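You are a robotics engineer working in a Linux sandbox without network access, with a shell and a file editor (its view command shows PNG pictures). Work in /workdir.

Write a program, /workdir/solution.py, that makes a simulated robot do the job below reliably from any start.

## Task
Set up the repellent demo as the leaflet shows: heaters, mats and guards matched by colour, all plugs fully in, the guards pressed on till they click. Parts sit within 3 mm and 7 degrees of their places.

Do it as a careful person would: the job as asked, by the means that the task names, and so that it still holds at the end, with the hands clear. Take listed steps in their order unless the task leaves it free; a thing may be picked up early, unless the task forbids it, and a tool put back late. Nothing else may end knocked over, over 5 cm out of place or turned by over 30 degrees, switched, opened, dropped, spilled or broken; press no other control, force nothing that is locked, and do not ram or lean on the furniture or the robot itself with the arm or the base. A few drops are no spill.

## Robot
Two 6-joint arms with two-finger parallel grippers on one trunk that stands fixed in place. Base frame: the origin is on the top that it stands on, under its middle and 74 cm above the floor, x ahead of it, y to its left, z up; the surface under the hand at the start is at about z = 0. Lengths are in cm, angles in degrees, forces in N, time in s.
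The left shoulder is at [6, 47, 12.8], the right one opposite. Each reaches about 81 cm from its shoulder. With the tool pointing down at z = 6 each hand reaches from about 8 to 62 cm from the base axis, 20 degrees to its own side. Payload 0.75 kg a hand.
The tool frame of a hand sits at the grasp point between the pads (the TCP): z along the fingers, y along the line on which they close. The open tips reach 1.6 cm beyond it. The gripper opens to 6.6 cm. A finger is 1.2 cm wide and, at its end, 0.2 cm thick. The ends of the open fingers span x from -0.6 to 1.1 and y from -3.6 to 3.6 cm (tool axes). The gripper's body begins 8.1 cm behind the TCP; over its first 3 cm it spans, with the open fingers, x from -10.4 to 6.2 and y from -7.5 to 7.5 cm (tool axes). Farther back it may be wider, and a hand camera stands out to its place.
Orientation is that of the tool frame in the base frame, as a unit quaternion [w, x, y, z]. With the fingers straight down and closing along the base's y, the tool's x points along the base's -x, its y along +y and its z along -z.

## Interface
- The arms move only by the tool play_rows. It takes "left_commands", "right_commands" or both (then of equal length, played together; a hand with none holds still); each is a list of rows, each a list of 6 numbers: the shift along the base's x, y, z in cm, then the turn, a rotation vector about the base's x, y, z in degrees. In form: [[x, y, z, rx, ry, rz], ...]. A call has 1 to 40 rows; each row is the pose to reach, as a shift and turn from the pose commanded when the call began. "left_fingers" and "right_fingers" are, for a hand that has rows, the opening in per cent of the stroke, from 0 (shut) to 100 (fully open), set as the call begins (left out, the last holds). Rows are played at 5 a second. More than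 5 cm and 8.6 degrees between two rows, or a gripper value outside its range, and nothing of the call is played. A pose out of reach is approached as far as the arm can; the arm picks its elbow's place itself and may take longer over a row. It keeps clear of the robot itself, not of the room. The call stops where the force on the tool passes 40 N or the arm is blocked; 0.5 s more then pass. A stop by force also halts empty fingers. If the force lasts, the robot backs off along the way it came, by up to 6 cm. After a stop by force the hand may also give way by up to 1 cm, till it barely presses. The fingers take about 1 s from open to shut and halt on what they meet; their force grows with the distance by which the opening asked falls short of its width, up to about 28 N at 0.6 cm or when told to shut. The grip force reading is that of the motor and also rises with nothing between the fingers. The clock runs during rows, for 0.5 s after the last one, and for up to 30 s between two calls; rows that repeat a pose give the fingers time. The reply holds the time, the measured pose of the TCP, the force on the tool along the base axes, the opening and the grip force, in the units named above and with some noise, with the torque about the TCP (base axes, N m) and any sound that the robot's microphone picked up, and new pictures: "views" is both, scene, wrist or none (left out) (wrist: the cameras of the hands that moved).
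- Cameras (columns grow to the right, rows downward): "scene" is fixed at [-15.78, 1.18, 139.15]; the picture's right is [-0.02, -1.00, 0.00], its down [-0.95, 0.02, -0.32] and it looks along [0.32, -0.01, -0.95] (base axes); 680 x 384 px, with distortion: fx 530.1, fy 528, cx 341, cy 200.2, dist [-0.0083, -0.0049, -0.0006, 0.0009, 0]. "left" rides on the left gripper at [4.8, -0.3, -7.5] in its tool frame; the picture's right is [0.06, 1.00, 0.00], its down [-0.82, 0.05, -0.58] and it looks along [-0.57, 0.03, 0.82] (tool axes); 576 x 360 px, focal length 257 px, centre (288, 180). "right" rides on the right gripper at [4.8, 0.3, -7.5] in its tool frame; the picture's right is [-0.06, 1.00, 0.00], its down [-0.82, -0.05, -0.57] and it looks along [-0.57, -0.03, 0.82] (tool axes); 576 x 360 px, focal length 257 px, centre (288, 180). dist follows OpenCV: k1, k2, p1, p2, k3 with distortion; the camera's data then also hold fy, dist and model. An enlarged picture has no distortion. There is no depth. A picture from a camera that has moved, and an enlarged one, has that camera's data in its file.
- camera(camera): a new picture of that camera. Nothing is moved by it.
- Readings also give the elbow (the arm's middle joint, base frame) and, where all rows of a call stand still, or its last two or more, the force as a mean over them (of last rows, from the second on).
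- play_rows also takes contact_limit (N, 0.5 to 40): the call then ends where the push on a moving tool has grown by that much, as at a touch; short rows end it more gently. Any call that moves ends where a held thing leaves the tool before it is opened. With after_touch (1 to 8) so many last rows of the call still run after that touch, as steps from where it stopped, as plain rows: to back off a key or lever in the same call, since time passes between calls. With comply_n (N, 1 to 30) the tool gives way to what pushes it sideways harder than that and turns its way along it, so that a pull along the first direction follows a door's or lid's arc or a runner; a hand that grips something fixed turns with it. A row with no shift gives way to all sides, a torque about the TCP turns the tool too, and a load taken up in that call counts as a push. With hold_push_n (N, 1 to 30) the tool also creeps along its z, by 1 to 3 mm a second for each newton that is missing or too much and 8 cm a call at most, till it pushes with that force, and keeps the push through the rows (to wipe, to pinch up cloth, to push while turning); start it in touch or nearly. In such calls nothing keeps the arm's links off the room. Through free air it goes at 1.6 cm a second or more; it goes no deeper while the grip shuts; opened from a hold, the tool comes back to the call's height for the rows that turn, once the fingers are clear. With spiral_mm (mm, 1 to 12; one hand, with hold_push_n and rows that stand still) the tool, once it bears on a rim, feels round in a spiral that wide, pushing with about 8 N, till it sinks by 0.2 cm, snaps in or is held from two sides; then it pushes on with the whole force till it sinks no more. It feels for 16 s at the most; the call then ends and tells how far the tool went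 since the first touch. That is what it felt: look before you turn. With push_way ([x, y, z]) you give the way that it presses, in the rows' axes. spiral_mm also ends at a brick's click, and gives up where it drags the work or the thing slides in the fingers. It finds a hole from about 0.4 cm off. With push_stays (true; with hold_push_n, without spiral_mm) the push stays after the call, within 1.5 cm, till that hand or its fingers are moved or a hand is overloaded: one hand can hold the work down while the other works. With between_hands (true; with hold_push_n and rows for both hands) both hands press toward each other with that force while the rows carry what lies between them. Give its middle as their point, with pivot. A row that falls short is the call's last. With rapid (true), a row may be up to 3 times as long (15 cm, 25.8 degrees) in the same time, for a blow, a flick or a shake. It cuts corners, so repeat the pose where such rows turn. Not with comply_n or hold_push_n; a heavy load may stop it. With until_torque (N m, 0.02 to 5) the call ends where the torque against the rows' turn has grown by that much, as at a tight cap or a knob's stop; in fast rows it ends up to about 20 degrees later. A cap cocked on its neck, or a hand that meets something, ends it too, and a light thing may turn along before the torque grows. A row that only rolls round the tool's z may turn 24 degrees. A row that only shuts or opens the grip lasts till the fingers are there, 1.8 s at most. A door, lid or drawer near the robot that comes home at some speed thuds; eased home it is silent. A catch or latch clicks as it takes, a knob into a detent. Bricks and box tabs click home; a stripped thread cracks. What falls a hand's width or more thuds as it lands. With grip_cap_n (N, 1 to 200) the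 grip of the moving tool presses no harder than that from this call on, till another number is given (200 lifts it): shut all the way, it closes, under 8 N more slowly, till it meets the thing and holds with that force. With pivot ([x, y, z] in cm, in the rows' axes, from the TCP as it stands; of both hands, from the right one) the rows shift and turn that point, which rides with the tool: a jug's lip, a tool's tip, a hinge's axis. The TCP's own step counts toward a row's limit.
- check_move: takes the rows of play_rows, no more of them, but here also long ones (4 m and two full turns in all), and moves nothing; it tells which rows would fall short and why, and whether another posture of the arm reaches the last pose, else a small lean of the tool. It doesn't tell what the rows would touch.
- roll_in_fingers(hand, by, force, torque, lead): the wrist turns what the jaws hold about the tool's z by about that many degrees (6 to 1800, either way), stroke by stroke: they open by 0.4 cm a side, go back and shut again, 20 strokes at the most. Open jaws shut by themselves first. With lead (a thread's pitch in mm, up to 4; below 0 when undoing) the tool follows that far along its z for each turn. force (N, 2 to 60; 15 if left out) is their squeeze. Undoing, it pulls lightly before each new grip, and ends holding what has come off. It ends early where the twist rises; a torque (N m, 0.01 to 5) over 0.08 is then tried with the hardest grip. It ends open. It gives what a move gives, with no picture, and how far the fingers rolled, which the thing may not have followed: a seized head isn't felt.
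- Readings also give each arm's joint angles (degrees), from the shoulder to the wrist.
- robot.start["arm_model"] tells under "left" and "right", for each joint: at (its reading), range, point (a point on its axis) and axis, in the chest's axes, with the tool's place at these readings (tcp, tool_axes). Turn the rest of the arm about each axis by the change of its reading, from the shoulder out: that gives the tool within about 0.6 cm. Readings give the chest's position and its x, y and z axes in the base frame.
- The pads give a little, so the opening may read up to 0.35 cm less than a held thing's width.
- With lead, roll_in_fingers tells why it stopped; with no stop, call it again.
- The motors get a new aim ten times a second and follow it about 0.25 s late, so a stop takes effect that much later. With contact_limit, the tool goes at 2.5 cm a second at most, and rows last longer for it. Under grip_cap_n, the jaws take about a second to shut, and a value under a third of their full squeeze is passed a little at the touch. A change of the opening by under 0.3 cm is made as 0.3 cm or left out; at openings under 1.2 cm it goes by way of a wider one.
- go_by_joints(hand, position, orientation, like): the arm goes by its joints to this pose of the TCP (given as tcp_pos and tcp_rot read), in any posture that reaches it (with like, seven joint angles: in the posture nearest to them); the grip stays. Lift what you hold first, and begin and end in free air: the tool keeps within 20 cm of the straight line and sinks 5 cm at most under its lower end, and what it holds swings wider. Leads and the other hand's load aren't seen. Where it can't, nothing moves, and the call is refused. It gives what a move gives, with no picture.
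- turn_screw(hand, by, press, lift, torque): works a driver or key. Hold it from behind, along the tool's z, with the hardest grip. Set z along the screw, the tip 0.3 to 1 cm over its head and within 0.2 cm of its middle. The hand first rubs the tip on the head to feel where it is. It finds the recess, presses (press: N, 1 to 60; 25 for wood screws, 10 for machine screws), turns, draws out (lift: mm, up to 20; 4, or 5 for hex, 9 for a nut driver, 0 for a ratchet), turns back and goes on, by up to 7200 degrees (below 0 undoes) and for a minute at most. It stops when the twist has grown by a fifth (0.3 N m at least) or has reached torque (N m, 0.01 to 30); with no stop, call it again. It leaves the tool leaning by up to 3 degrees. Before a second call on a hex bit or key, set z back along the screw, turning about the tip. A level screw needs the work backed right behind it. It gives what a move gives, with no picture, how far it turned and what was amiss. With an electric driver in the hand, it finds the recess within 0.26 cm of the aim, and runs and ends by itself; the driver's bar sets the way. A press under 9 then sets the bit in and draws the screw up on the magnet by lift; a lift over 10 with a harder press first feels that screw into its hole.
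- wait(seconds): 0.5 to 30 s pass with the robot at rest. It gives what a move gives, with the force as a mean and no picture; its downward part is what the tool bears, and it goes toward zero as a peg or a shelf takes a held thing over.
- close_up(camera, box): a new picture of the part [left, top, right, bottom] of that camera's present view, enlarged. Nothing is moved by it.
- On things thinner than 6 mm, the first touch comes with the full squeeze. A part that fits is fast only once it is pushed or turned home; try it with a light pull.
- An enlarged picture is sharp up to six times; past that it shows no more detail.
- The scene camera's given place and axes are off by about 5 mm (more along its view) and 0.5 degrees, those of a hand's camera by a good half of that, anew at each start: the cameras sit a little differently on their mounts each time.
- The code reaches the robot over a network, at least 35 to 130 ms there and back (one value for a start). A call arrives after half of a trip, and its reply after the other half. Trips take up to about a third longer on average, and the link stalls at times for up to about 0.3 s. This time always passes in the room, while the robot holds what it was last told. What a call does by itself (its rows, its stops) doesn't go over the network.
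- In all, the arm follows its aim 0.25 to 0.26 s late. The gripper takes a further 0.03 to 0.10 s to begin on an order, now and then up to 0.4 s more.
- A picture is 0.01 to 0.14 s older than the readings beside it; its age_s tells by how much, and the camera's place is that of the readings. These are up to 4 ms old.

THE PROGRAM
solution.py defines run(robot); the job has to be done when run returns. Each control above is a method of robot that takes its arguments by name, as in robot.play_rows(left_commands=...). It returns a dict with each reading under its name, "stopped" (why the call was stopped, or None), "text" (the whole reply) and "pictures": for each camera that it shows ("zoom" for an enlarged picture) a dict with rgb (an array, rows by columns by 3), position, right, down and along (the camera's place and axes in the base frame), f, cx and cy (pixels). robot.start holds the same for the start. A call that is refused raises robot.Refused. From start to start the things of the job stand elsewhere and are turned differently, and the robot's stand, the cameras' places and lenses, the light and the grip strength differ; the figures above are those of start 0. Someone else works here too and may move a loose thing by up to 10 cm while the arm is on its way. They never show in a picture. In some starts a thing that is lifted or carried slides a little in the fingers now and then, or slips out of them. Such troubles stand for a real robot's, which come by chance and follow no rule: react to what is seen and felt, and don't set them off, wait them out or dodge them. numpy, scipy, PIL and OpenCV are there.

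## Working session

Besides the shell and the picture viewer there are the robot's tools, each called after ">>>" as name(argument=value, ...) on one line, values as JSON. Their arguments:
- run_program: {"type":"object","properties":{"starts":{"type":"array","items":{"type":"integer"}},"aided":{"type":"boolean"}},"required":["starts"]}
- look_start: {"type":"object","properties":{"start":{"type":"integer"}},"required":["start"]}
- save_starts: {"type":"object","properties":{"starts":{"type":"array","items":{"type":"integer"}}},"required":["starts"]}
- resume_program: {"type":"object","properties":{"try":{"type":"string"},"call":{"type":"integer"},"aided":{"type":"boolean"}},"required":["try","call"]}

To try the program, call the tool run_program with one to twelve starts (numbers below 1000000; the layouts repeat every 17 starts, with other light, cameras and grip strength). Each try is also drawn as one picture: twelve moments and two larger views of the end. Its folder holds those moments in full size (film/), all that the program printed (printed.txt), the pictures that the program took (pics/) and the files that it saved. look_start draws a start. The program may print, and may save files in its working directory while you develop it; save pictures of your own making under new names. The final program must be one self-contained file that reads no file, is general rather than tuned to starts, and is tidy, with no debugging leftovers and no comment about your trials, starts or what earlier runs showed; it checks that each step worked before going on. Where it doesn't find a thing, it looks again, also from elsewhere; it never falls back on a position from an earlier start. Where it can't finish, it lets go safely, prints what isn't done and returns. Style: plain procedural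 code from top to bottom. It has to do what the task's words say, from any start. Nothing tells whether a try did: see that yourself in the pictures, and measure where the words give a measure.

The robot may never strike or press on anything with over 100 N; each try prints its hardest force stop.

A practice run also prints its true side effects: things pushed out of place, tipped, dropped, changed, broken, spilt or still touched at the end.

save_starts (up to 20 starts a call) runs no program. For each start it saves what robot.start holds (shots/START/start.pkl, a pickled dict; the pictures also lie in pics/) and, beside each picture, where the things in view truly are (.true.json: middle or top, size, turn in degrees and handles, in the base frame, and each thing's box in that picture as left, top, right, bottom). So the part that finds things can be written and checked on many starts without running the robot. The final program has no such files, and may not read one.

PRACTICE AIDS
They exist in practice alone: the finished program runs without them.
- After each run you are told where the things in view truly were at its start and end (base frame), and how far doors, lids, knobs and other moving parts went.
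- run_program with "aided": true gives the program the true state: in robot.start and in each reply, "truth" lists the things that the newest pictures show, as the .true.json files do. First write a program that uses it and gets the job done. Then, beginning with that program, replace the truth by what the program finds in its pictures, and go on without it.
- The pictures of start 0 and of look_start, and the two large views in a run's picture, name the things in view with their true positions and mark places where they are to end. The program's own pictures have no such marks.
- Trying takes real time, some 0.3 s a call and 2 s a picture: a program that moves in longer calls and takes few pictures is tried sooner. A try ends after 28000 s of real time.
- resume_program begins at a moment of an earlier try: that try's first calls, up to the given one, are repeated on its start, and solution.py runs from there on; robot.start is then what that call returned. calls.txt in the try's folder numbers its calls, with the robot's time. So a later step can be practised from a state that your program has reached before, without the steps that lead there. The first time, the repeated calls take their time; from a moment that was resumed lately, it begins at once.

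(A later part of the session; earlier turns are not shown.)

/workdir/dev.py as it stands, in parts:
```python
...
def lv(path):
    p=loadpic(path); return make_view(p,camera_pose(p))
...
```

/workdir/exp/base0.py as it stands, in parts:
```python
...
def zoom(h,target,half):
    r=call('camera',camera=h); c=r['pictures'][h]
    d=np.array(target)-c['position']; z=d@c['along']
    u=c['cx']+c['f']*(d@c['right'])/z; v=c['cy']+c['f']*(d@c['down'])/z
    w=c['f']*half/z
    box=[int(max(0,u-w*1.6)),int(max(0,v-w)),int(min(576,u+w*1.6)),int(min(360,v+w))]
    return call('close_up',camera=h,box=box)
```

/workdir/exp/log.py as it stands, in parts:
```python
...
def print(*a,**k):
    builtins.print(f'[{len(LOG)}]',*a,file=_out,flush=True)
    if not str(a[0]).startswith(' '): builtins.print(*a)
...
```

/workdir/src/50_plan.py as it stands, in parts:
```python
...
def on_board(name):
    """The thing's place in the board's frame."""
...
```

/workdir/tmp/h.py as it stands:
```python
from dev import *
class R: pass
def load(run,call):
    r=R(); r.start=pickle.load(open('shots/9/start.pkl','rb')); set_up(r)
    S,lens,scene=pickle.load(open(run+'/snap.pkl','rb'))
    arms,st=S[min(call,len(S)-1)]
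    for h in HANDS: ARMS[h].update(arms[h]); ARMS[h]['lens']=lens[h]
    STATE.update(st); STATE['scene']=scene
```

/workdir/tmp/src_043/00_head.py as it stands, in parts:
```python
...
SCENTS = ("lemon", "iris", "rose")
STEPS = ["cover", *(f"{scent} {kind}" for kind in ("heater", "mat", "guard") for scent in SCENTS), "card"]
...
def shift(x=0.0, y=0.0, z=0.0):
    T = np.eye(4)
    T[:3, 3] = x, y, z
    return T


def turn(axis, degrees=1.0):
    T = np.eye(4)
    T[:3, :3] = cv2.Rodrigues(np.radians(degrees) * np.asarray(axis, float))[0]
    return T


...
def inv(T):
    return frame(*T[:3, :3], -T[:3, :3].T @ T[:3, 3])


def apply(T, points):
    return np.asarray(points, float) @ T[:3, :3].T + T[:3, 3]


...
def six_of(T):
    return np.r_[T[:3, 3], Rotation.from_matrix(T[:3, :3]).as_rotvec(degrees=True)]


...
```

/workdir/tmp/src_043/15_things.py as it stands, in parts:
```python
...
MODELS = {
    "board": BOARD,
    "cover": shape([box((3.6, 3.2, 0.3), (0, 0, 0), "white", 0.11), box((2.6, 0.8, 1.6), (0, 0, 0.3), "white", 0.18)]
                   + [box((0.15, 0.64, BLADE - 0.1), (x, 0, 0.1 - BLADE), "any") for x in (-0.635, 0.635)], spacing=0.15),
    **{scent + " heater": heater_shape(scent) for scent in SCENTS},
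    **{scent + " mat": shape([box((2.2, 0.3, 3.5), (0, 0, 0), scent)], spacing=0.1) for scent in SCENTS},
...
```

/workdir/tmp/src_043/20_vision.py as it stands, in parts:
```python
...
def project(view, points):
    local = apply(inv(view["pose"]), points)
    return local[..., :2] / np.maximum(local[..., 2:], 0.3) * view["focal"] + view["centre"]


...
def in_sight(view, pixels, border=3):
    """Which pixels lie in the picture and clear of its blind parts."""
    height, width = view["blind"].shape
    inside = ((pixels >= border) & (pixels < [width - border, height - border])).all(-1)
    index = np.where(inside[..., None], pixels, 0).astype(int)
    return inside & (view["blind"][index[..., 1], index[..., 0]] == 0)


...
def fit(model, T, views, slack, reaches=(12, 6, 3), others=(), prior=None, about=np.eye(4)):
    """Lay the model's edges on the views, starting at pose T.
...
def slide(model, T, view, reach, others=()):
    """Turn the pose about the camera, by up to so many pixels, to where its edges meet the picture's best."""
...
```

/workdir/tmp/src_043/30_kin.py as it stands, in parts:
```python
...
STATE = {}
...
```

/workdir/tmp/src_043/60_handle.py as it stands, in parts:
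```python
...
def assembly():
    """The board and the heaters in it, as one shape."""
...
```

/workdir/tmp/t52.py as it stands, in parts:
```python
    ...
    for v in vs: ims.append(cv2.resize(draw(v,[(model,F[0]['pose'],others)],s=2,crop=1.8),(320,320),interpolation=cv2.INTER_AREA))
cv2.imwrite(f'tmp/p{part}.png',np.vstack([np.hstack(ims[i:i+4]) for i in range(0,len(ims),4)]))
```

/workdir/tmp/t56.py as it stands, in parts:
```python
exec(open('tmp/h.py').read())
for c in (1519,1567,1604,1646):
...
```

>>> run_program(starts=[120,121,122,123,124,125,126,127,128,129,130,131])

```text
start 120: the program ran to its end; ended at 2497 s after 1596 calls; force stops 0; side effects: none; picture: runs/043_start120/film.png
truly, at the start (base frame, cm): lemon repellent mat middle [31.3, -26.0, 3.3], turned -128.0 degrees; iris repellent mat middle [38.1, -17.4, 3.3], turned -128.0 degrees; rose repellent mat middle [34.7, -21.7, 3.3], turned -128.0 degrees; scent card middle [39.7, -25.6, 6.7], turned -128.0 degrees; lemon heater middle [20.0, 25.7, 2.2], turned 68.0 degrees; lemon guard middle [10.6, -10.8, 0.9], turned 145.0 degrees; iris heater middle [47.0, 43.8, 2.2], turned 68.0 degrees; iris guard middle [11.5, -27.9, 0.9], turned 102.0 degrees; rose heater middle [25.3, 50.4, 2.2], turned 82.0 degrees; rose guard middle [16.7, -5.3, 0.9], turned -170.0 degrees; socket cover middle [26.8, 12.3, 2.6], turned 97.0 degrees; plug holder middle [32.0, 40.0, 1.2], turned -90.0 degrees; mat holder middle [36.9, -23.5, 1.3], turned -128.0 degrees
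truly, at the end (base frame, cm): scent card middle [38.4, 10.0, 7.1], turned -90.0 degrees; lemon heater middle [32.0, 21.7, 5.5], turned 90.0 degrees; lemon guard middle [32.0, 21.7, 9.1], turned 90.0 degrees; iris heater middle [32.0, 13.9, 5.5], turned 90.0 degrees; iris guard middle [32.0, 13.9, 9.1], turned -90.0 degrees; rose heater middle [32.0, -1.7, 5.5], turned -90.0 degrees; rose guard middle [32.0, -1.7, 9.1], turned 90.0 degrees; socket cover middle [32.0, 6.1, 4.4], turned 90.0 degrees; plug holder middle [32.0, 40.0, 1.2], turned -90.0 degrees
Trouble: the rose guard is not where it was.
The demo is set up.

start 121: the program ran to its end; ended at 1705 s after 1091 calls; force stops 0; side effects: none; picture: runs/043_start121/film.png
truly, at the start (base frame, cm): lemon repellent mat middle [35.7, -50.2, 3.3], turned -113.0 degrees; iris repellent mat middle [40.0, -40.1, 3.3], turned -113.0 degrees; rose repellent mat middle [37.9, -45.2, 3.3], turned -113.0 degrees; scent card middle [43.7, -47.6, 6.7], turned -113.0 degrees; lemon heater middle [11.8, 2.7, 2.2], turned 71.0 degrees; lemon guard middle [26.4, -38.0, 1.5], turned -87.0 degrees; iris heater middle [53.2, 21.5, 2.2], turned -131.0 degrees; rose heater middle [37.8, 27.8, 2.2], turned 142.0 degrees; rose guard middle [9.6, -31.0, 0.9], turned -9.0 degrees; socket cover middle [26.2, -9.9, 2.6], turned -28.0 degrees; plug holder middle [32.0, 15.0, 1.2], turned -90.0 degrees; mat holder middle [40.5, -46.2, 1.3], turned -113.0 degrees; leaflet middle [56.1, -10.1, 13.3], turned -87.0 degrees
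truly, at the end (base frame, cm): lemon repellent mat middle [32.0, -3.3, 8.2], turned -90.0 degrees; scent card middle [38.4, -15.0, 7.1], turned -90.0 degrees; lemon heater middle [32.0, -3.3, 5.5], turned 90.0 degrees; lemon guard middle [32.0, -3.3, 9.1], turned 90.0 degrees; iris heater middle [32.0, -11.1, 5.5], turned -90.0 degrees; iris guard middle [32.0, -11.1, 9.1], turned 90.0 degrees; rose heater middle [32.0, -26.7, 5.5], turned -90.0 degrees; rose guard middle [32.0, -26.7, 9.1], turned 90.0 degrees; socket cover middle [32.0, -18.9, 4.4], turned 90.0 degrees; plug holder middle [32.0, 15.0, 1.2], turned -90.0 degrees; leaflet middle [56.1, -10.1, 13.3], turned -87.0 degrees
The demo is set up.

start 122: the program ran to its end; ended at 1682 s after 1141 calls; force stops 0; side effects: none; picture: runs/043_start122/film.png
truly, at the start (base frame, cm): lemon repellent mat middle [35.4, -45.4, 3.3], turned -106.0 degrees; iris repellent mat middle [38.5, -34.9, 3.3], turned -106.0 degrees; rose repellent mat middle [36.9, -40.2, 3.3], turned -106.0 degrees; scent card middle [43.0, -41.9, 6.7], turned -106.0 degrees; lemon heater middle [28.8, 15.6, 2.9], turned -174.0 degrees; lemon guard middle [27.0, -29.8, 0.9], turned -124.0 degrees; iris heater middle [53.2, 29.7, 2.2], turned 145.0 degrees; iris guard middle [8.3, -33.3, 0.9], turned 122.0 degrees; rose heater middle [18.3, 28.2, 2.2], turned 6.0 degrees; rose guard middle [12.1, -19.2, 0.9], turned 92.0 degrees; socket cover middle [39.3, 38.4, 1.8], turned -149.0 degrees; plug holder middle [32.0, 25.0, 1.2], turned -90.0 degrees; leaflet middle [66.7, -5.6, 13.3], turned -90.0 degrees; mat holder middle [39.6, -41.0, 1.3], turned -106.0 degrees
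truly, at the end (base frame, cm): scent card middle [38.3, -5.0, 7.1], turned -90.0 degrees; lemon heater middle [32.0, 6.7, 5.5], turned 90.0 degrees; lemon guard middle [32.0, 6.7, 9.1], turned 90.0 degrees; iris heater middle [32.0, -1.1, 5.5], turned 90.0 degrees; iris guard middle [32.0, -1.1, 9.1], turned 90.0 degrees; rose heater middle [32.0, -16.7, 5.5], turned 90.0 degrees; rose guard middle [32.0, -16.7, 9.1], turned 90.0 degrees; socket cover middle [32.0, -8.9, 4.4], turned -90.0 degrees; plug holder middle [32.0, 25.0, 1.2], turned -90.0 degrees
Trouble: the card is not seen in its seat.
The demo is set up.

start 123: the program ran to its end; ended at 1622 s after 1046 calls; force stops 0; side effects: none; picture: runs/043_start123/film.png
truly, at the start (base frame, cm): lemon repellent mat middle [29.1, -50.2, 3.3], turned -107.0 degrees; iris repellent mat middle [32.3, -39.7, 3.3], turned -107.0 degrees; rose repellent mat middle [30.7, -44.9, 3.3], turned -107.0 degrees; scent card middle [36.7, -46.7, 6.7], turned -107.0 degrees; lemon heater middle [8.2, 10.6, 2.2], turned 60.0 degrees; lemon guard middle [8.0, -30.7, 0.9], turned 163.0 degrees; iris heater middle [43.9, 33.5, 2.2], turned -166.0 degrees; iris guard middle [18.9, -47.5, 0.9], turned -104.0 degrees; rose heater middle [9.7, 28.6, 2.2], turned 172.0 degrees; rose guard middle [13.9, -20.6, 0.9], turned 124.0 degrees; socket cover middle [39.1, -15.0, 1.8], turned -45.0 degrees; plug holder middle [27.0, 20.0, 1.2], turned -90.0 degrees; mat holder middle [33.4, -45.7, 1.3], turned -107.0 degrees; leaflet middle [57.2, -17.6, 13.3], turned -91.0 degrees
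truly, at the end (base frame, cm): lemon repellent mat middle [27.0, 1.7, 8.2], turned 90.0 degrees; scent card middle [33.0, -10.0, 7.1], turned -90.0 degrees; lemon heater middle [27.0, 1.7, 5.5], turned 90.0 degrees; lemon guard middle [27.0, 1.7, 9.1], turned 90.0 degrees; iris heater middle [27.0, -6.1, 5.5], turned 90.0 degrees; iris guard middle [27.0, -6.1, 9.1], turned 90.0 degrees; rose heater middle [27.0, -21.7, 5.5], turned 90.0 degrees; rose guard middle [27.0, -21.7, 9.1], turned 90.0 degrees; socket cover middle [27.0, -13.9, 4.4], turned -90.0 degrees; plug holder middle [27.0, 20.0, 1.2], turned -90.0 degrees
Trouble: there is no way to take the iris guard.
The demo is set up.

start 124: the program ran to its end; ended at 1539 s after 947 calls; force stops 0; side effects: none; picture: runs/043_start124/film.png
truly, at the start (base frame, cm): lemon repellent mat middle [40.3, -40.3, 3.3], turned -85.0 degrees; iris repellent mat middle [39.3, -29.4, 3.3], turned -85.0 degrees; rose repellent mat middle [39.8, -34.9, 3.3], turned -85.0 degrees; scent card middle [46.1, -34.3, 6.7], turned -85.0 degrees; lemon heater middle [16.0, 23.2, 2.2], turned -91.0 degrees; lemon guard middle [10.2, -21.4, 0.9], turned -47.0 degrees; iris heater middle [44.8, 18.3, 2.2], turned -149.0 degrees; iris guard middle [19.6, -31.4, 0.9], turned -180.0 degrees; rose heater middle [27.5, 34.5, 3.7], turned -90.0 degrees; rose guard middle [19.4, -6.6, 0.9], turned -32.0 degrees; socket cover middle [47.0, 40.4, 1.8], turned -112.0 degrees; plug holder middle [32.0, 30.0, 1.2], turned -90.0 degrees; leaflet middle [65.2, 3.4, 13.3], turned -104.0 degrees; mat holder middle [42.6, -34.6, 1.3], turned -85.0 degrees
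truly, at the end (base frame, cm): lemon repellent mat middle [32.0, 11.7, 8.2], turned -90.0 degrees; scent card middle [38.4, 0.0, 7.1], turned -90.0 degrees; lemon heater middle [32.0, 11.7, 5.5], turned 90.0 degrees; lemon guard middle [32.0, 11.7, 9.1], turned -90.0 degrees; iris heater middle [32.0, 3.9, 5.5], turned 90.0 degrees; iris guard middle [32.0, 3.9, 9.1], turned 90.0 degrees; rose heater middle [32.0, -11.7, 5.5], turned 90.0 degrees; rose guard middle [32.0, -11.7, 9.1], turned 90.0 degrees; socket cover middle [32.0, -3.9, 4.4], turned -90.0 degrees; plug holder middle [32.0, 30.0, 1.2], turned -90.0 degrees
Trouble: the right arm has no free way.
The demo is set up.

start 125: the program ran to its end; ended at 1652 s after 1108 calls; force stops 0; side effects: none; picture: runs/043_start125/film.png
truly, at the start (base frame, cm): lemon repellent mat middle [42.9, -40.0, 3.3], turned -71.0 degrees; iris repellent mat middle [39.5, -29.6, 3.3], turned -71.0 degrees; rose repellent mat middle [41.2, -34.8, 3.3], turned -71.0 degrees; scent card middle [47.2, -32.8, 6.7], turned -71.0 degrees; lemon heater middle [13.7, 11.7, 2.2], turned 114.0 degrees; lemon guard middle [10.8, -30.7, 0.9], turned -107.0 degrees; iris heater middle [44.3, 19.9, 2.2], turned -161.0 degrees; iris guard middle [17.7, -31.3, 0.9], turned 174.0 degrees; rose heater middle [21.1, 34.9, 2.2], turned 136.0 degrees; rose guard middle [15.4, -19.9, 0.9], turned -6.0 degrees; socket cover middle [52.4, 33.5, 1.8], turned 123.0 degrees; plug holder middle [32.0, 30.0, 1.2], turned -90.0 degrees; mat holder middle [43.9, -33.9, 1.3], turned -71.0 degrees; leaflet middle [65.7, -3.2, 13.3], turned -93.0 degrees
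truly, at the end (base frame, cm): lemon repellent mat middle [32.0, 11.7, 8.2], turned -90.0 degrees; iris repellent mat middle [32.0, 3.9, 8.2], turned 90.0 degrees; scent card middle [38.0, 0.0, 7.1], turned -90.0 degrees; lemon heater middle [32.0, 11.7, 5.5], turned -90.0 degrees; lemon guard middle [32.0, 11.7, 9.1], turned 90.0 degrees; iris heater middle [32.0, 3.9, 5.5], turned 90.0 degrees; iris guard middle [32.0, 3.9, 9.1], turned 90.0 degrees; rose heater middle [32.0, -11.7, 5.5], turned 89.0 degrees; rose guard middle [32.0, -11.7, 9.1], turned 90.0 degrees; socket cover middle [32.0, -3.9, 4.4], turned 90.0 degrees; plug holder middle [32.0, 30.0, 1.2], turned -90.0 degrees; mat holder middle [43.7, -34.0, 1.3], turned -71.0 degrees
Trouble: the fingers met something on their way to the rose heater.
The demo is set up.

start 126: the program ran to its end; ended at 1654 s after 1065 calls; force stops 0; side effects: none; picture: runs/043_start126/film.png
truly, at the start (base frame, cm): lemon repellent mat middle [42.2, -49.7, 3.3], turned -78.0 degrees; iris repellent mat middle [39.9, -38.9, 3.3], turned -78.0 degrees; rose repellent mat middle [41.0, -44.3, 3.3], turned -78.0 degrees; scent card middle [47.2, -43.0, 6.7], turned -78.0 degrees; lemon heater middle [14.0, 11.3, 2.2], turned -144.0 degrees; lemon guard middle [26.3, -41.0, 0.9], turned 90.0 degrees; iris heater middle [40.4, 26.6, 3.7], turned -103.0 degrees; iris guard middle [20.6, -52.2, 0.9], turned 47.0 degrees; rose heater middle [17.4, 25.4, 2.2], turned -93.0 degrees; rose guard middle [31.9, -35.5, 0.9], turned 37.0 degrees; socket cover middle [45.2, -7.4, 1.8], turned 117.0 degrees; plug holder middle [35.0, 23.3, 1.2], turned -103.0 degrees; leaflet middle [63.3,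 2.4, 13.3], turned -80.0 degrees; mat holder middle [43.8, -43.7, 1.3], turned -78.0 degrees
truly, at the end (base frame, cm): lemon repellent mat middle [32.0, 1.7, 8.2], turned -90.0 degrees; scent card middle [38.4, -10.0, 7.1], turned -90.0 degrees; lemon heater middle [32.0, 1.7, 5.5], turned 90.0 degrees; lemon guard middle [32.0, 1.7, 9.1], turned 90.0 degrees; iris heater middle [32.0, -6.1, 5.5], turned 90.0 degrees; iris guard middle [32.0, -6.1, 9.1], turned 90.0 degrees; rose heater middle [32.0, -21.7, 5.5], turned -90.0 degrees; rose guard middle [32.0, -21.7, 9.1], turned 90.0 degrees; socket cover middle [32.0, -13.9, 4.4], turned -90.0 degrees
The demo is set up.

start 127: the program ran to its end; ended at 1578 s after 951 calls; force stops 0; side effects: none; picture: runs/043_start127/film.png
truly, at the start (base frame, cm): lemon repellent mat middle [37.3, -41.8, 3.3], turned -59.0 degrees; iris repellent mat middle [31.7, -32.4, 3.3], turned -59.0 degrees; rose repellent mat middle [34.5, -37.1, 3.3], turned -59.0 degrees; scent card middle [39.9, -33.8, 6.7], turned -59.0 degrees; lemon heater middle [14.4, 22.5, 2.2], turned 144.0 degrees; lemon guard middle [12.6, -32.0, 0.9], turned 154.0 degrees; iris heater middle [42.3, 43.1, 2.2], turned -30.0 degrees; iris guard middle [20.0, -30.8, 0.9], turned -175.0 degrees; rose heater middle [17.0, 32.1, 2.2], turned 28.0 degrees; rose guard middle [19.6, -13.6, 0.9], turned -42.0 degrees; socket cover middle [17.8, 12.1, 1.8], turned 165.0 degrees; leaflet middle [60.0, -1.7, 13.3], turned -90.0 degrees; plug holder middle [32.0, 30.0, 1.2], turned -90.0 degrees; mat holder middle [36.9, -35.6, 1.3], turned -59.0 degrees
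truly, at the end (base frame, cm): scent card middle [38.3, 0.0, 7.1], turned -90.0 degrees; lemon heater middle [32.0, 11.7, 5.5], turned 90.0 degrees; lemon guard middle [32.0, 11.7, 9.1], turned 90.0 degrees; iris heater middle [32.0, 3.9, 5.5], turned 90.0 degrees; iris guard middle [32.0, 3.9, 9.1], turned 90.0 degrees; rose heater middle [32.0, -11.7, 5.5], turned 90.0 degrees; rose guard middle [32.0, -11.7, 9.1], turned 90.0 degrees; socket cover middle [32.0, -3.9, 4.4], turned -90.0 degrees; plug holder middle [32.0, 30.0, 1.2], turned -90.0 degrees
The demo is set up.

start 128: the program ran to its end; ended at 1590 s after 1031 calls; force stops 0; side effects: none; picture: runs/043_start128/film.png
truly, at the start (base frame, cm): lemon repellent mat middle [33.4, -44.8, 3.3], turned -76.0 degrees; iris repellent mat middle [30.8, -34.1, 3.3], turned -76.0 degrees; rose repellent mat middle [32.1, -39.5, 3.3], turned -76.0 degrees; scent card middle [38.3, -38.0, 6.7], turned -76.0 degrees; lemon heater middle [11.9, 19.9, 3.7], turned -94.0 degrees; lemon guard middle [6.4, -30.4, 0.9], turned 105.0 degrees; iris heater middle [41.9, 24.7, 2.2], turned -117.0 degrees; iris guard middle [23.9, -35.9, 0.9], turned 172.0 degrees; rose heater middle [30.1, 43.7, 2.2], turned -17.0 degrees; rose guard middle [19.4, -27.8, 0.9], turned 163.0 degrees; socket cover middle [40.9, 2.0, 1.8], turned 93.0 degrees; plug holder middle [20.1, 21.4, 1.2], turned -70.0 degrees; mat holder middle [34.9, -38.8, 1.3], turned -76.0 degrees; leaflet middle [60.8, -3.5, 13.3], turned -105.0 degrees
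truly, at the end (base frame, cm): lemon repellent mat middle [27.0, 6.7, 8.2], turned -90.0 degrees; scent card middle [33.0, -5.0, 7.1], turned -90.0 degrees; lemon heater middle [27.0, 6.7, 5.5], turned -90.0 degrees; lemon guard middle [27.0, 6.7, 9.1], turned 91.0 degrees; iris heater middle [27.0, -1.1, 5.5], turned 90.0 degrees; iris guard middle [27.0, -1.1, 9.1], turned 90.0 degrees; rose heater middle [27.0, -16.7, 5.5], turned -90.0 degrees; rose guard middle [27.0, -16.7, 9.1], turned 90.0 degrees; socket cover middle [27.0, -8.9, 4.4], turned 90.0 degrees; plug holder middle [20.1, 21.5, 1.2], turned -71.0 degrees
The demo is set up.

start 129: the program ran to its end; ended at 1734 s after 1089 calls; force stops 0; side effects: none; picture: runs/043_start129/film.png
truly, at the start (base frame, cm): lemon repellent mat middle [40.3, -34.0, 3.3], turned -77.0 degrees; iris repellent mat middle [37.9, -23.2, 3.3], turned -77.0 degrees; rose repellent mat middle [39.1, -28.6, 3.3], turned -77.0 degrees; scent card middle [45.2, -27.3, 6.7], turned -77.0 degrees; lemon heater middle [18.4, 21.8, 2.2], turned -53.0 degrees; lemon guard middle [22.8, -26.2, 0.9], turned -11.0 degrees; iris heater middle [54.5, 22.1, 2.2], turned -81.0 degrees; iris guard middle [11.3, -27.7, 0.9], turned 23.0 degrees; rose heater middle [24.4, 46.8, 2.2], turned 86.0 degrees; rose guard middle [8.2, -18.7, 0.9], turned 156.0 degrees; socket cover middle [47.6, 1.2, 1.8], turned -97.0 degrees; plug holder middle [32.0, 30.0, 1.2], turned -90.0 degrees; mat holder middle [41.8, -28.0, 1.3], turned -77.0 degrees; leaflet middle [63.7, -6.2, 13.3], turned -97.0 degrees
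truly, at the end (base frame, cm): lemon repellent mat middle [32.0, 11.7, 8.2], turned -90.0 degrees; iris repellent mat middle [32.0, 3.9, 8.2], turned 90.0 degrees; rose repellent mat middle [32.0, -11.7, 8.2], turned -90.0 degrees; scent card middle [38.0, 0.0, 7.1], turned -90.0 degrees; lemon heater middle [32.0, 11.7, 5.5], turned 90.0 degrees; lemon guard middle [32.0, 11.7, 9.1], turned 90.0 degrees; iris heater middle [32.0, 3.9, 5.5], turned 90.0 degrees; iris guard middle [32.0, 3.9, 9.1], turned 90.0 degrees; rose heater middle [32.0, -11.7, 5.5], turned 90.0 degrees; rose guard middle [32.0, -11.7, 9.1], turned 90.0 degrees; socket cover middle [32.0, -3.9, 4.4], turned -90.0 degrees; plug holder middle [32.0, 30.0, 1.2], turned -90.0 degrees; mat holder middle [42.1, -28.0, 1.3], turned -77.0 degrees
Trouble: the card is not seen in its seat.
The demo is set up.

start 130: the program ran to its end; ended at 1544 s after 990 calls; force stops 0; side effects: none; picture: runs/043_start130/film.png
truly, at the start (base frame, cm): iris repellent mat middle [30.3, -33.5, 3.3], turned -75.0 degrees; scent card middle [37.8, -37.1, 6.7], turned -75.0 degrees; lemon heater middle [24.9, 15.9, 2.6], turned -81.0 degrees; lemon guard middle [8.9, -24.4, 0.9], turned 88.0 degrees; iris heater middle [42.0, 20.5, 2.2], turned -79.0 degrees; iris guard middle [9.4, -33.7, 0.9], turned -79.0 degrees; rose heater middle [47.7, 29.8, 2.2], turned 157.0 degrees; rose guard middle [8.8, -13.1, 0.9], turned 59.0 degrees; socket cover middle [27.1, 37.5, 1.8], turned -159.0 degrees; plug holder middle [27.0, 25.0, 1.2], turned -90.0 degrees; leaflet middle [60.7, -4.5, 13.3], turned -90.0 degrees; mat holder middle [34.4, -38.0, 1.3], turned -75.0 degrees
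truly, at the end (base frame, cm): lemon repellent mat middle [27.0, 6.7, 8.2], turned -90.0 degrees; scent card middle [33.4, -5.0, 7.1], turned -90.0 degrees; lemon heater middle [27.0, 6.7, 5.5], turned 90.0 degrees; lemon guard middle [27.0, 6.7, 9.1], turned 90.0 degrees; iris heater middle [27.0, -1.1, 5.5], turned 90.0 degrees; iris guard middle [27.0, -1.1, 9.1], turned 90.0 degrees; rose heater middle [27.0, -16.7, 5.5], turned -90.0 degrees; rose guard middle [27.0, -16.7, 9.1], turned 90.0 degrees; socket cover middle [27.0, -8.9, 4.4], turned -90.0 degrees; plug holder middle [27.0, 25.0, 1.2], turned -90.0 degrees
The demo is set up.

start 131: the program ran to its end; ended at 1671 s after 1083 calls; force stops 0; side effects: none; picture: runs/043_start131/film.png
truly, at the start (base frame, cm): lemon repellent mat middle [35.8, -40.3, 3.3], turned -90.0 degrees; iris repellent mat middle [35.8, -29.3, 3.3], turned -90.0 degrees; rose repellent mat middle [35.8, -34.8, 3.3], turned -90.0 degrees; scent card middle [42.1, -34.8, 6.7], turned -90.0 degrees; lemon heater middle [30.3, 20.9, 2.8], turned 151.0 degrees; lemon guard middle [26.2, -36.5, 0.9], turned -98.0 degrees; iris heater middle [40.3, 27.8, 3.6], turned 111.0 degrees; iris guard middle [13.1, -31.5, 0.9], turned 177.0 degrees; rose heater middle [41.1, 42.2, 2.2], turned -96.0 degrees; rose guard middle [29.2, -25.9, 0.9], turned 31.0 degrees; socket cover middle [7.7, 6.2, 1.8], turned 31.0 degrees; plug holder middle [32.0, 30.0, 1.2], turned -90.0 degrees; leaflet middle [62.0, -4.2, 13.3], turned -72.0 degrees; mat holder middle [38.6, -34.8, 1.3], turned -90.0 degrees
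truly, at the end (base frame, cm): lemon repellent mat middle [32.0, 11.7, 8.2], turned -90.0 degrees; scent card middle [38.0, 0.0, 7.1], turned -90.0 degrees; lemon heater middle [32.0, 11.7, 5.5], turned -90.0 degrees; lemon guard middle [32.0, 11.7, 9.1], turned 90.0 degrees; iris heater middle [32.0, 3.9, 5.5], turned 90.0 degrees; iris guard middle [32.0, 3.9, 9.1], turned 90.0 degrees; rose heater middle [32.0, -11.7, 5.5], turned 90.0 degrees; rose guard middle [32.0, -11.7, 9.1], turned 90.0 degrees; socket cover middle [32.0, -3.9, 4.4], turned 90.0 degrees; plug holder middle [32.0, 30.0, 1.2], turned -90.0 degrees; mat holder middle [38.4, -34.8, 1.3], turned -90.0 degrees
The demo is set up.
```

```bash
cd /workdir; cmp solution.py tmp/final_043.py && cmp solution.py runs/043_start131/solution.py && echo same; ls runs/043_start120/film; cat > tmp/t57.py <<'EOF'
import glob,cv2,numpy as np,os,json
ims=[]
for s in range(120,132):
    P=sorted(glob.glob(f'runs/043_start{s}/pics/*.png'),key=lambda p:int(os.path.basename(p).split('_')[0]))
    p=[q for q in P if not q.endswith('zoom.png')][-1]
    im=cv2.resize(cv2.imread(p),(512,320),interpolation=cv2.INTER_AREA); cv2.putText(im,str(s),(5,25),0,0.8,(0,0,255),2); ims.append(im)
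cv2.imwrite('tmp/a.png',np.vstack([np.hstack(ims[i:i+3]) for i in range(0,12,3)]))
EOF
./py tmp/t57.py
```

```text
same
00_0s.png
01_54s.png
02_107s.png
03_230s.png
04_382s.png
05_592s.png
06_862s.png
07_1071s.png
08_1322s.png
09_1716s.png
10_2113s.png
11_2497s.png
```

View /workdir/tmp/a.png

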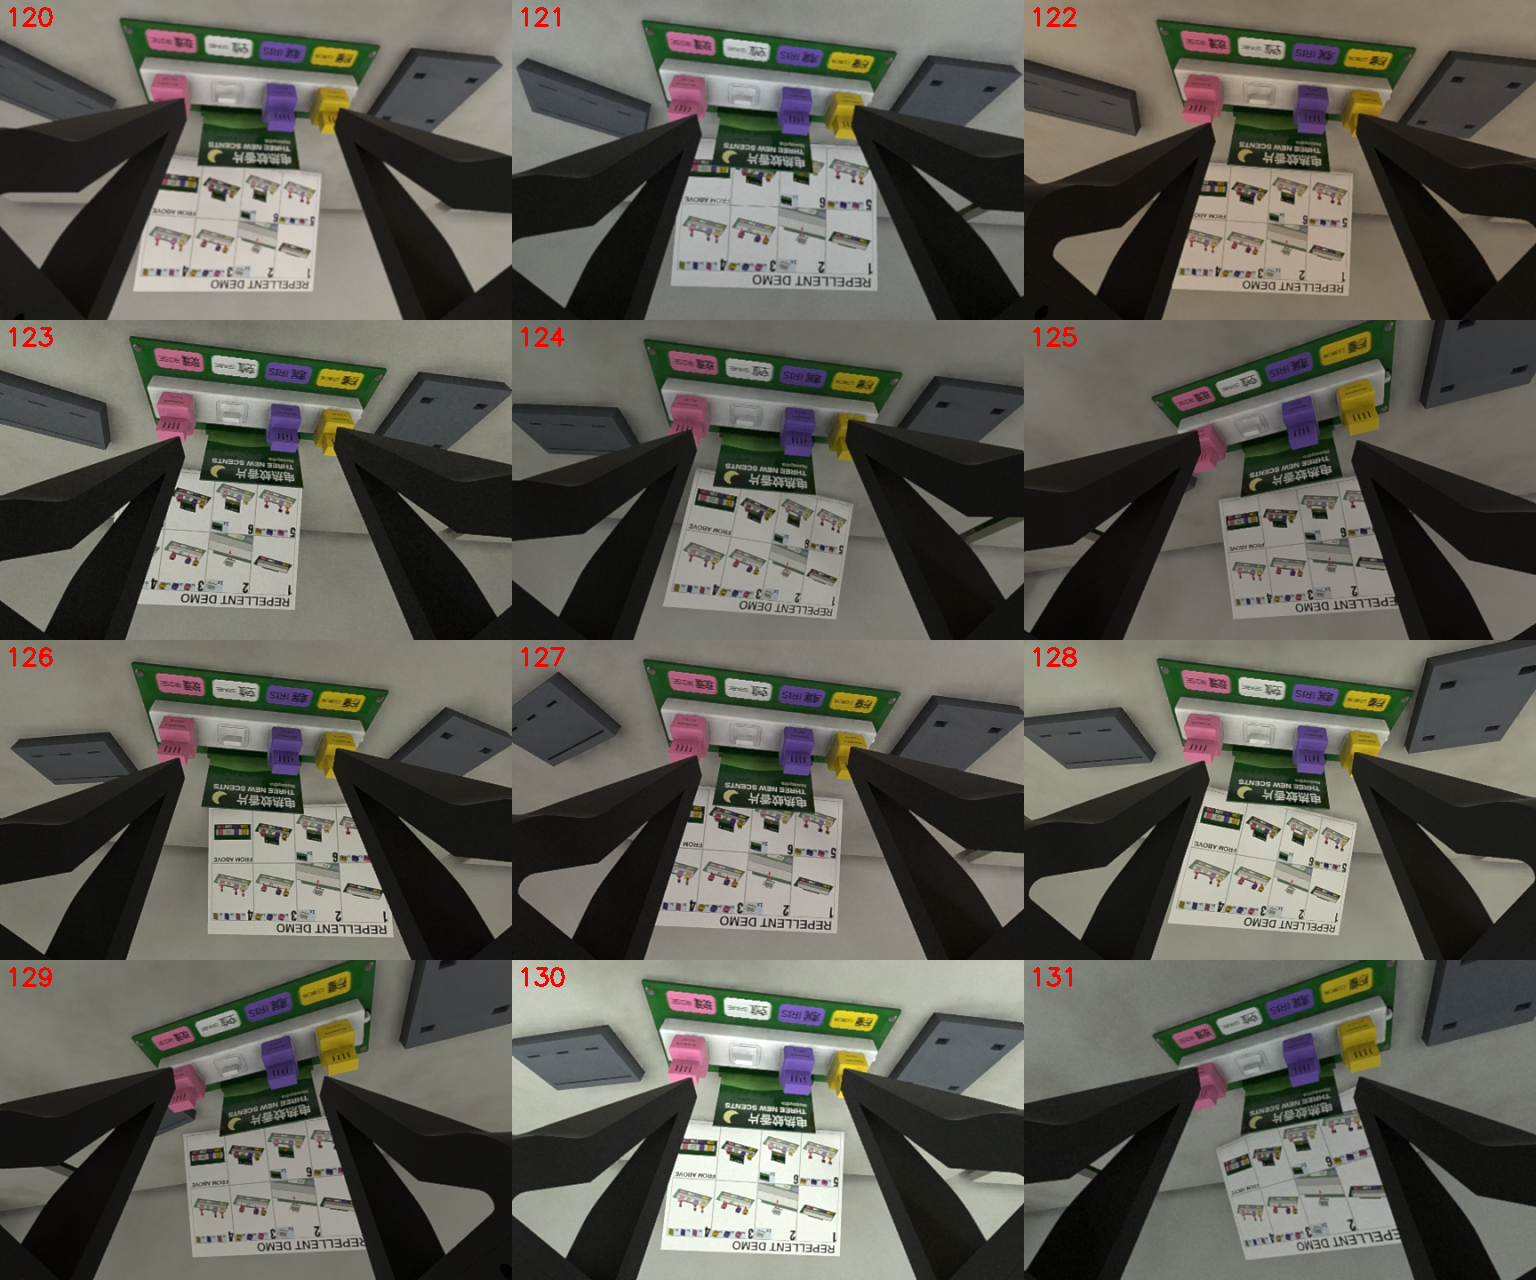

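View /workdir/runs/043_start120/film.png

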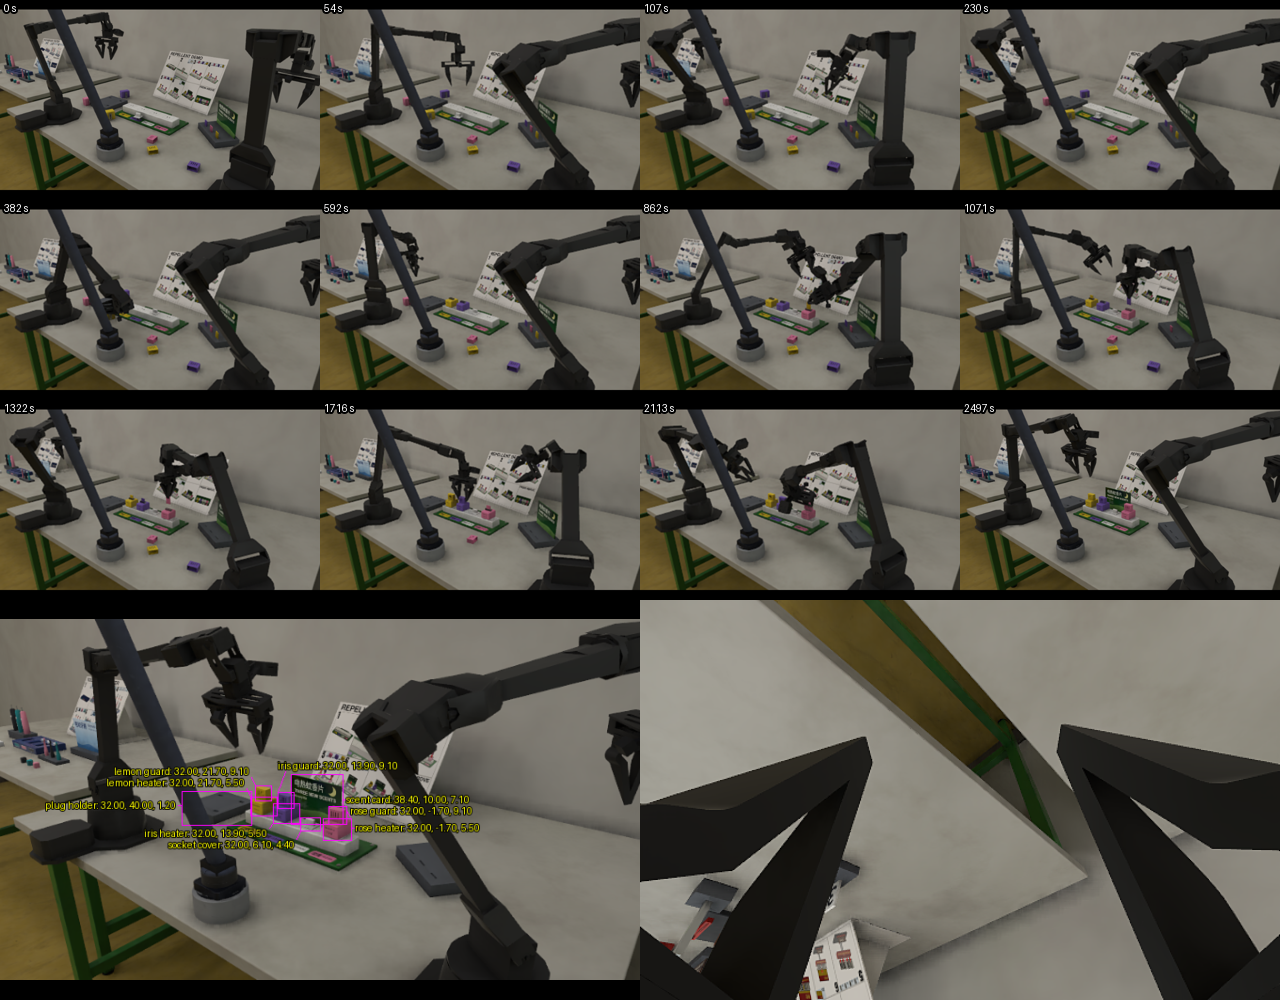

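```bash
cd /workdir && cat > tmp/t58.py <<'EOF'
exec(open('tmp/h.py').read())
import os
part=int(sys.argv[1])
B={120:(32,10),121:(32,-15),122:(32,-5),123:(27,-10),124:(32,0),125:(32,0),126:(32,-10),127:(32,0),128:(27,-5),129:(32,0),130:(27,-5),131:(32,0)}
rows=[]
for s in list(B)[6*part:6*part+6]:
    board=shift(*B[s])@turn(Z,-90); STATE.update(things={'board':board},done=[n for n in STEPS if n.endswith('heater')]); A=assembly()
    P=sorted(glob.glob(f'runs/043_start{s}/pics/*zoom.png'),key=lambda p:int(os.path.basename(p).split('_')[0]))
    best={}
    for p in P[:len(P)//2:-1]:
        v=lv(p); todo=[c for c in SCENTS if c not in best and in_sight(v,project(v,apply(board@on_board(c+' mat'),[[0,0,2.7]])),30).all()]
        if not todo: continue
        starts=[v['pose']@turn([a,b,0])@inv(v['pose'])@board for a in(-4,0,4) for b in(-4,0,4)]
        f=max((fit(A,slide(A,T,v,30),[v],(2,2,2,5,5,5),(20,10,5,3)) for T in starts),key=worth)
        if f['share']<0.45: continue
        for c in todo:
            T=f['pose']@on_board(c+' mat'); g=fit(MODELS[c+' mat'],T,[v],(.1,.1,.2,1,1,1),(5,3),[(A,f['pose'])])
            if g['share']>0.6 and g['count']>25:
                u=project(v,apply(T,[0,0,2.7])); r=int(3.4*v['focal'][0]/np.linalg.norm(v['pose'][:3,3]-T[:3,3]))
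                im=cv2.resize(cv2.getRectSubPix(cv2.imread(p),(2*r,2*r),tuple(map(float,u))),(220,220)); cv2.putText(im,str(s),(3,18),0,0.6,(0,0,255),2)
                best[c]=(im,os.path.basename(p),round(g['share'],2),round(float(six_of(inv(T)@g['pose'])[2]),2))
        if len(best)==3: break
    print(s,{c:b[1:] for c,b in best.items()},flush=True)
    rows.append(np.hstack([best[c][0] if c in best else np.zeros((220,220,3),'u1') for c in SCENTS]))
cv2.imwrite(f'tmp/p{part}.png',np.vstack(rows))
EOF
timeout 560 ./par tmp/t58.py | sed 's/np.float64//g'; python3 -c "
import cv2,numpy as np
cv2.imwrite('/workdir/tmp/a.png',np.hstack([cv2.imread('/workdir/tmp/p%d.png'%k) for k in (0,1)]))"
```

```text
Traceback (most recent call last):
  File "/workdir/tmp/t58.py", line 11, in <module>
    v=lv(p); todo=[c for c in SCENTS if c not in best and in_sight(v,project(v,apply(board@on_board(c+' mat'),[[0,0,2.7]])),30).all()]
  File "/workdir/dev.py", line 7, in lv
    p=loadpic(path); return make_view(p,camera_pose(p))
  File "/workdir/geo.py", line 3, in loadpic
    c=json.load(open(path+'.json')); c={k:(np.array(v,float) if isinstance(v,list) else v) for k,v in c.items()}
                ~~~~^^^^^^^^^^^^^^
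FileNotFoundError: [Errno 2] No such file or directory: 'runs/043_start120/pics/1656_zoom.png.json'
Traceback (most recent call last):
  File "/workdir/tmp/t58.py", line 11, in <module>
    v=lv(p); todo=[c for c in SCENTS if c not in best and in_sight(v,project(v,apply(board@on_board(c+' mat'),[[0,0,2.7]])),30).all()]
  File "/workdir/dev.py", line 7, in lv
    p=loadpic(path); return make_view(p,camera_pose(p))
  File "/workdir/geo.py", line 3, in loadpic
    c=json.load(open(path+'.json')); c={k:(np.array(v,float) if isinstance(v,list) else v) for k,v in c.items()}
                ~~~~^^^^^^^^^^^^^^
FileNotFoundError: [Errno 2] No such file or directory: 'runs/043_start126/pics/1115_zoom.png.json'
```

View /workdir/tmp/a.png

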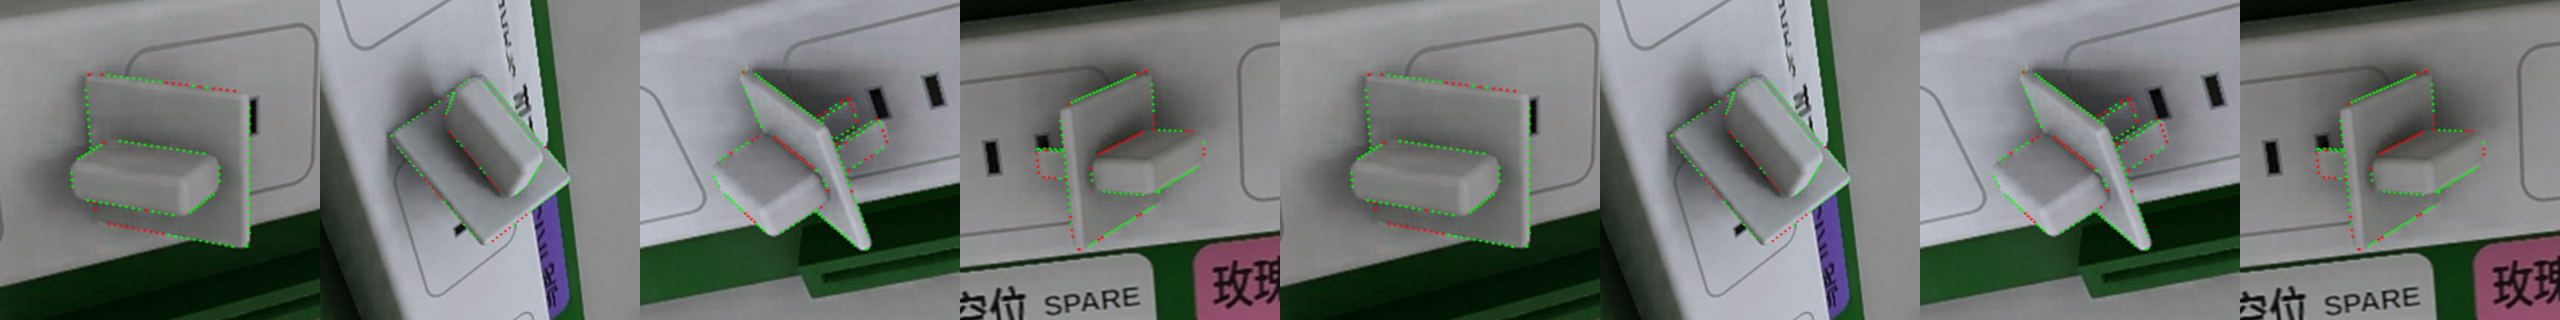

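```bash
cd /workdir && rm -f tmp/p0.png tmp/p1.png && sed -i 's/v=lv(p);/v=lv(p[:-4]);/' tmp/t58.py && timeout 560 ./par tmp/t58.py | sed 's/np.float64//g'; python3 -c "
import cv2,numpy as np
cv2.imwrite('/workdir/tmp/a.png',np.hstack([cv2.imread('/workdir/tmp/p%d.png'%k) for k in (0,1)]))"
```

```text
120 {'rose': ('1458_zoom.png', (0.65), -0.09), 'iris': ('1042_zoom.png', (0.73), -0.04), 'lemon': ('816_zoom.png', (0.72), -0.04)}
121 {'rose': ('987_zoom.png', (0.88), -0.03), 'iris': ('891_zoom.png', (0.81), -0.05), 'lemon': ('821_zoom.png', (0.82), -0.02)}
122 {'rose': ('1054_zoom.png', (0.8), -0.03), 'iris': ('981_zoom.png', (0.61), -0.07), 'lemon': ('902_zoom.png', (0.8), -0.06)}
123 {'rose': ('965_zoom.png', (0.62), -0.0), 'iris': ('858_zoom.png', (0.71), -0.04), 'lemon': ('747_zoom.png', (0.87), -0.02)}
124 {'rose': ('893_zoom.png', (0.76), -0.04), 'iris': ('815_zoom.png', (0.66), -0.13), 'lemon': ('570_zoom.png', (0.74), -0.02)}
125 {'rose': ('1017_zoom.png', (0.82), -0.04), 'iris': ('863_zoom.png', (0.71), -0.0), 'lemon': ('793_zoom.png', (0.68), 0.02)}
126 {'rose': ('1006_zoom.png', (0.9), -0.02), 'iris': ('888_zoom.png', (0.62), -0.02), 'lemon': ('818_zoom.png', (0.64), -0.07)}
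127 {'rose': ('885_zoom.png', (0.77), -0.06), 'iris': ('814_zoom.png', (0.73), -0.05), 'lemon': ('744_zoom.png', (0.75), 0.02)}
128 {'iris': ('828_zoom.png', (0.75), -0.08), 'rose': ('724_zoom.png', (0.88), -0.01), 'lemon': ('653_zoom.png', (0.82), -0.08)}
129 {'rose': ('1010_zoom.png', (0.6), -0.06), 'iris': ('941_zoom.png', (0.66), -0.14), 'lemon': ('827_zoom.png', (0.74), -0.0)}
130 {'rose': ('934_zoom.png', (0.9), -0.03), 'iris': ('867_zoom.png', (0.86), -0.06), 'lemon': ('757_zoom.png', (0.69), -0.19)}
131 {'rose': ('982_zoom.png', (0.76), -0.07), 'iris': ('872_zoom.png', (0.81), -0.02), 'lemon': ('628_zoom.png', (0.79), -0.06)}
```

View /workdir/tmp/a.png

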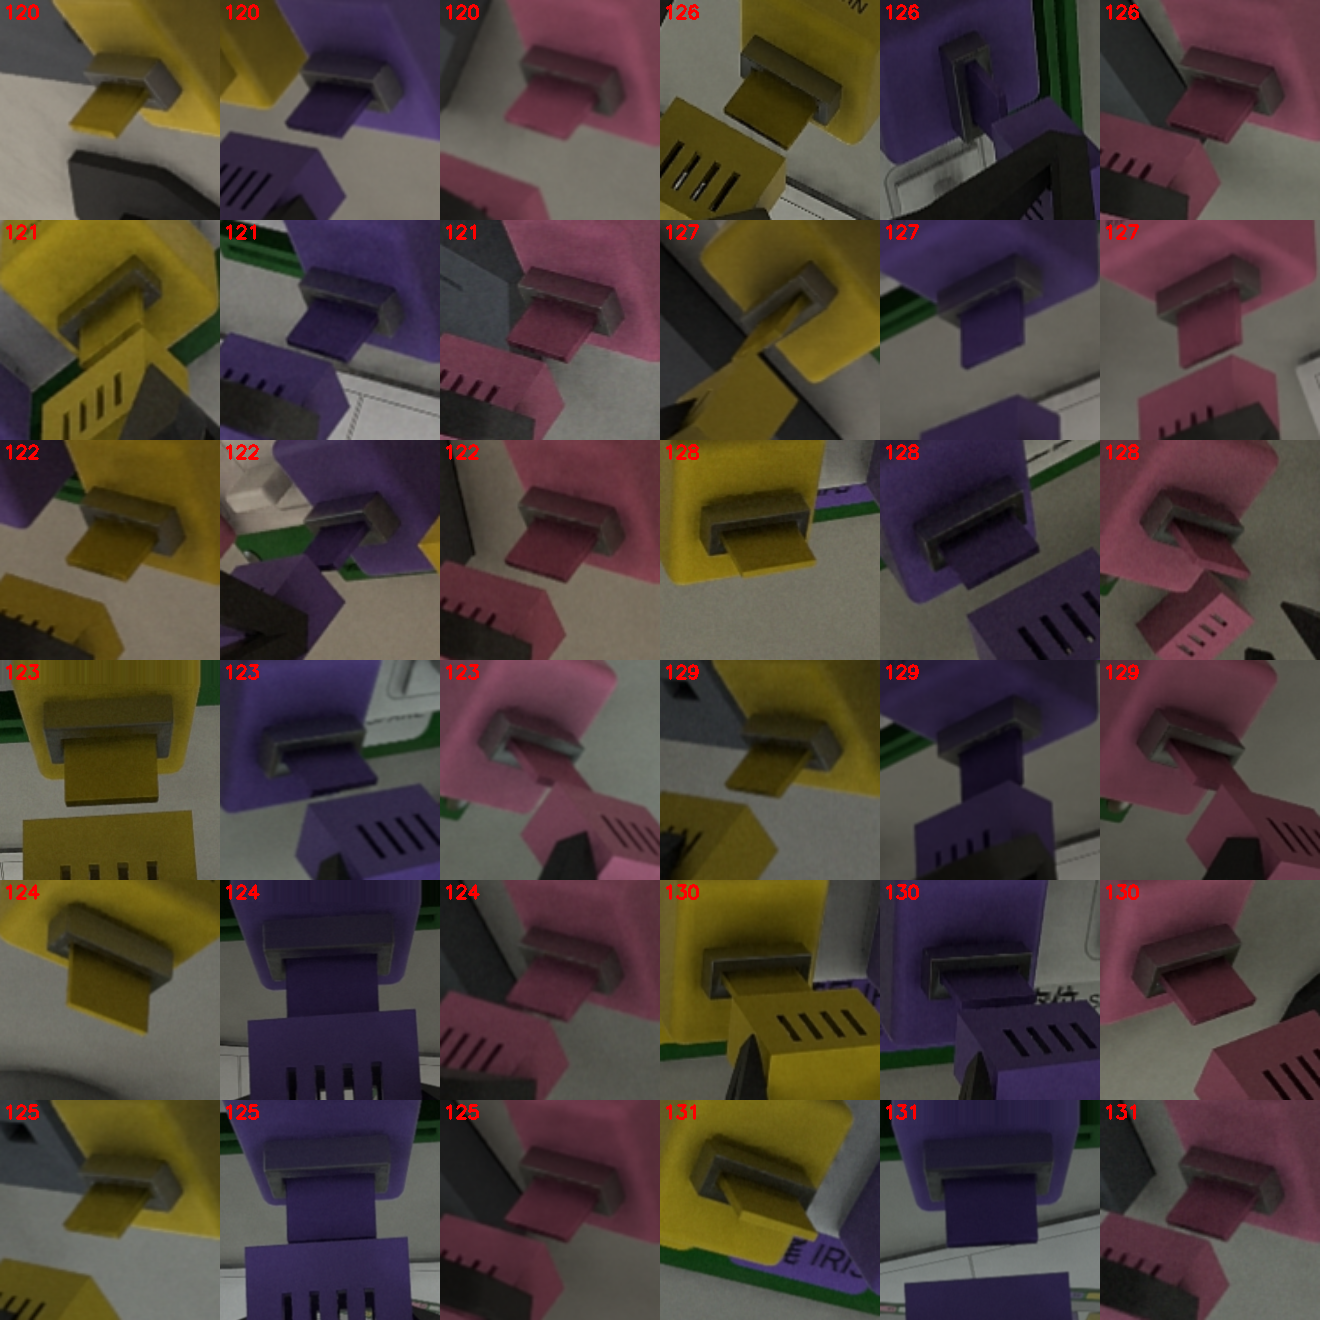

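```bash
cd /workdir && cmp solution.py runs/043_start120/solution.py && echo "identical to the tried file"; grep -n -E "DBG|pickle|open\(|truth|traceback|LOG\b|imwrite|sleep" solution.py; grep -n "print(" solution.py; grep -n "#" solution.py | grep -v -- "-----" | cut -c1-150; grep -n "^import\|^from" solution.py
```

```text
identical to the tried file
1916:            print(f"Trouble: {trouble}.")
1961:    print("Not in place: " + ", ".join(missing) + "." if missing else "The demo is set up.")
645:# The upward force, in N, from which the tool is taken to bear on something, and the hardest that it presses.
1015:# In the frame of its seat: how a thing that falls on it can stand in it, and how it can tip over to one side.
1380:# How far each kind of thing sinks from its first touch to its seat.
1382:# How high over its seat each kind of thing is clear of what it is fitted to.
1384:# Pinches: the thing's axis that the fingers close on, its width there, the point between them,
1385:# how far the fingertips go past that point, and a price for the less handy ones.
1397:# The own directions that may point up when a thing is set down on the table.
1545:# Where a thing is pinched, in the tool's frame, and how far it may shift and turn there.
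1548:# Where the shut fingers can press on a thing, in its own frame.
5:import itertools
7:import cv2
8:import numpy as np
9:from scipy.optimize import least_squares
10:from scipy.spatial import ConvexHull
11:from scipy.spatial.transform import Rotation
```

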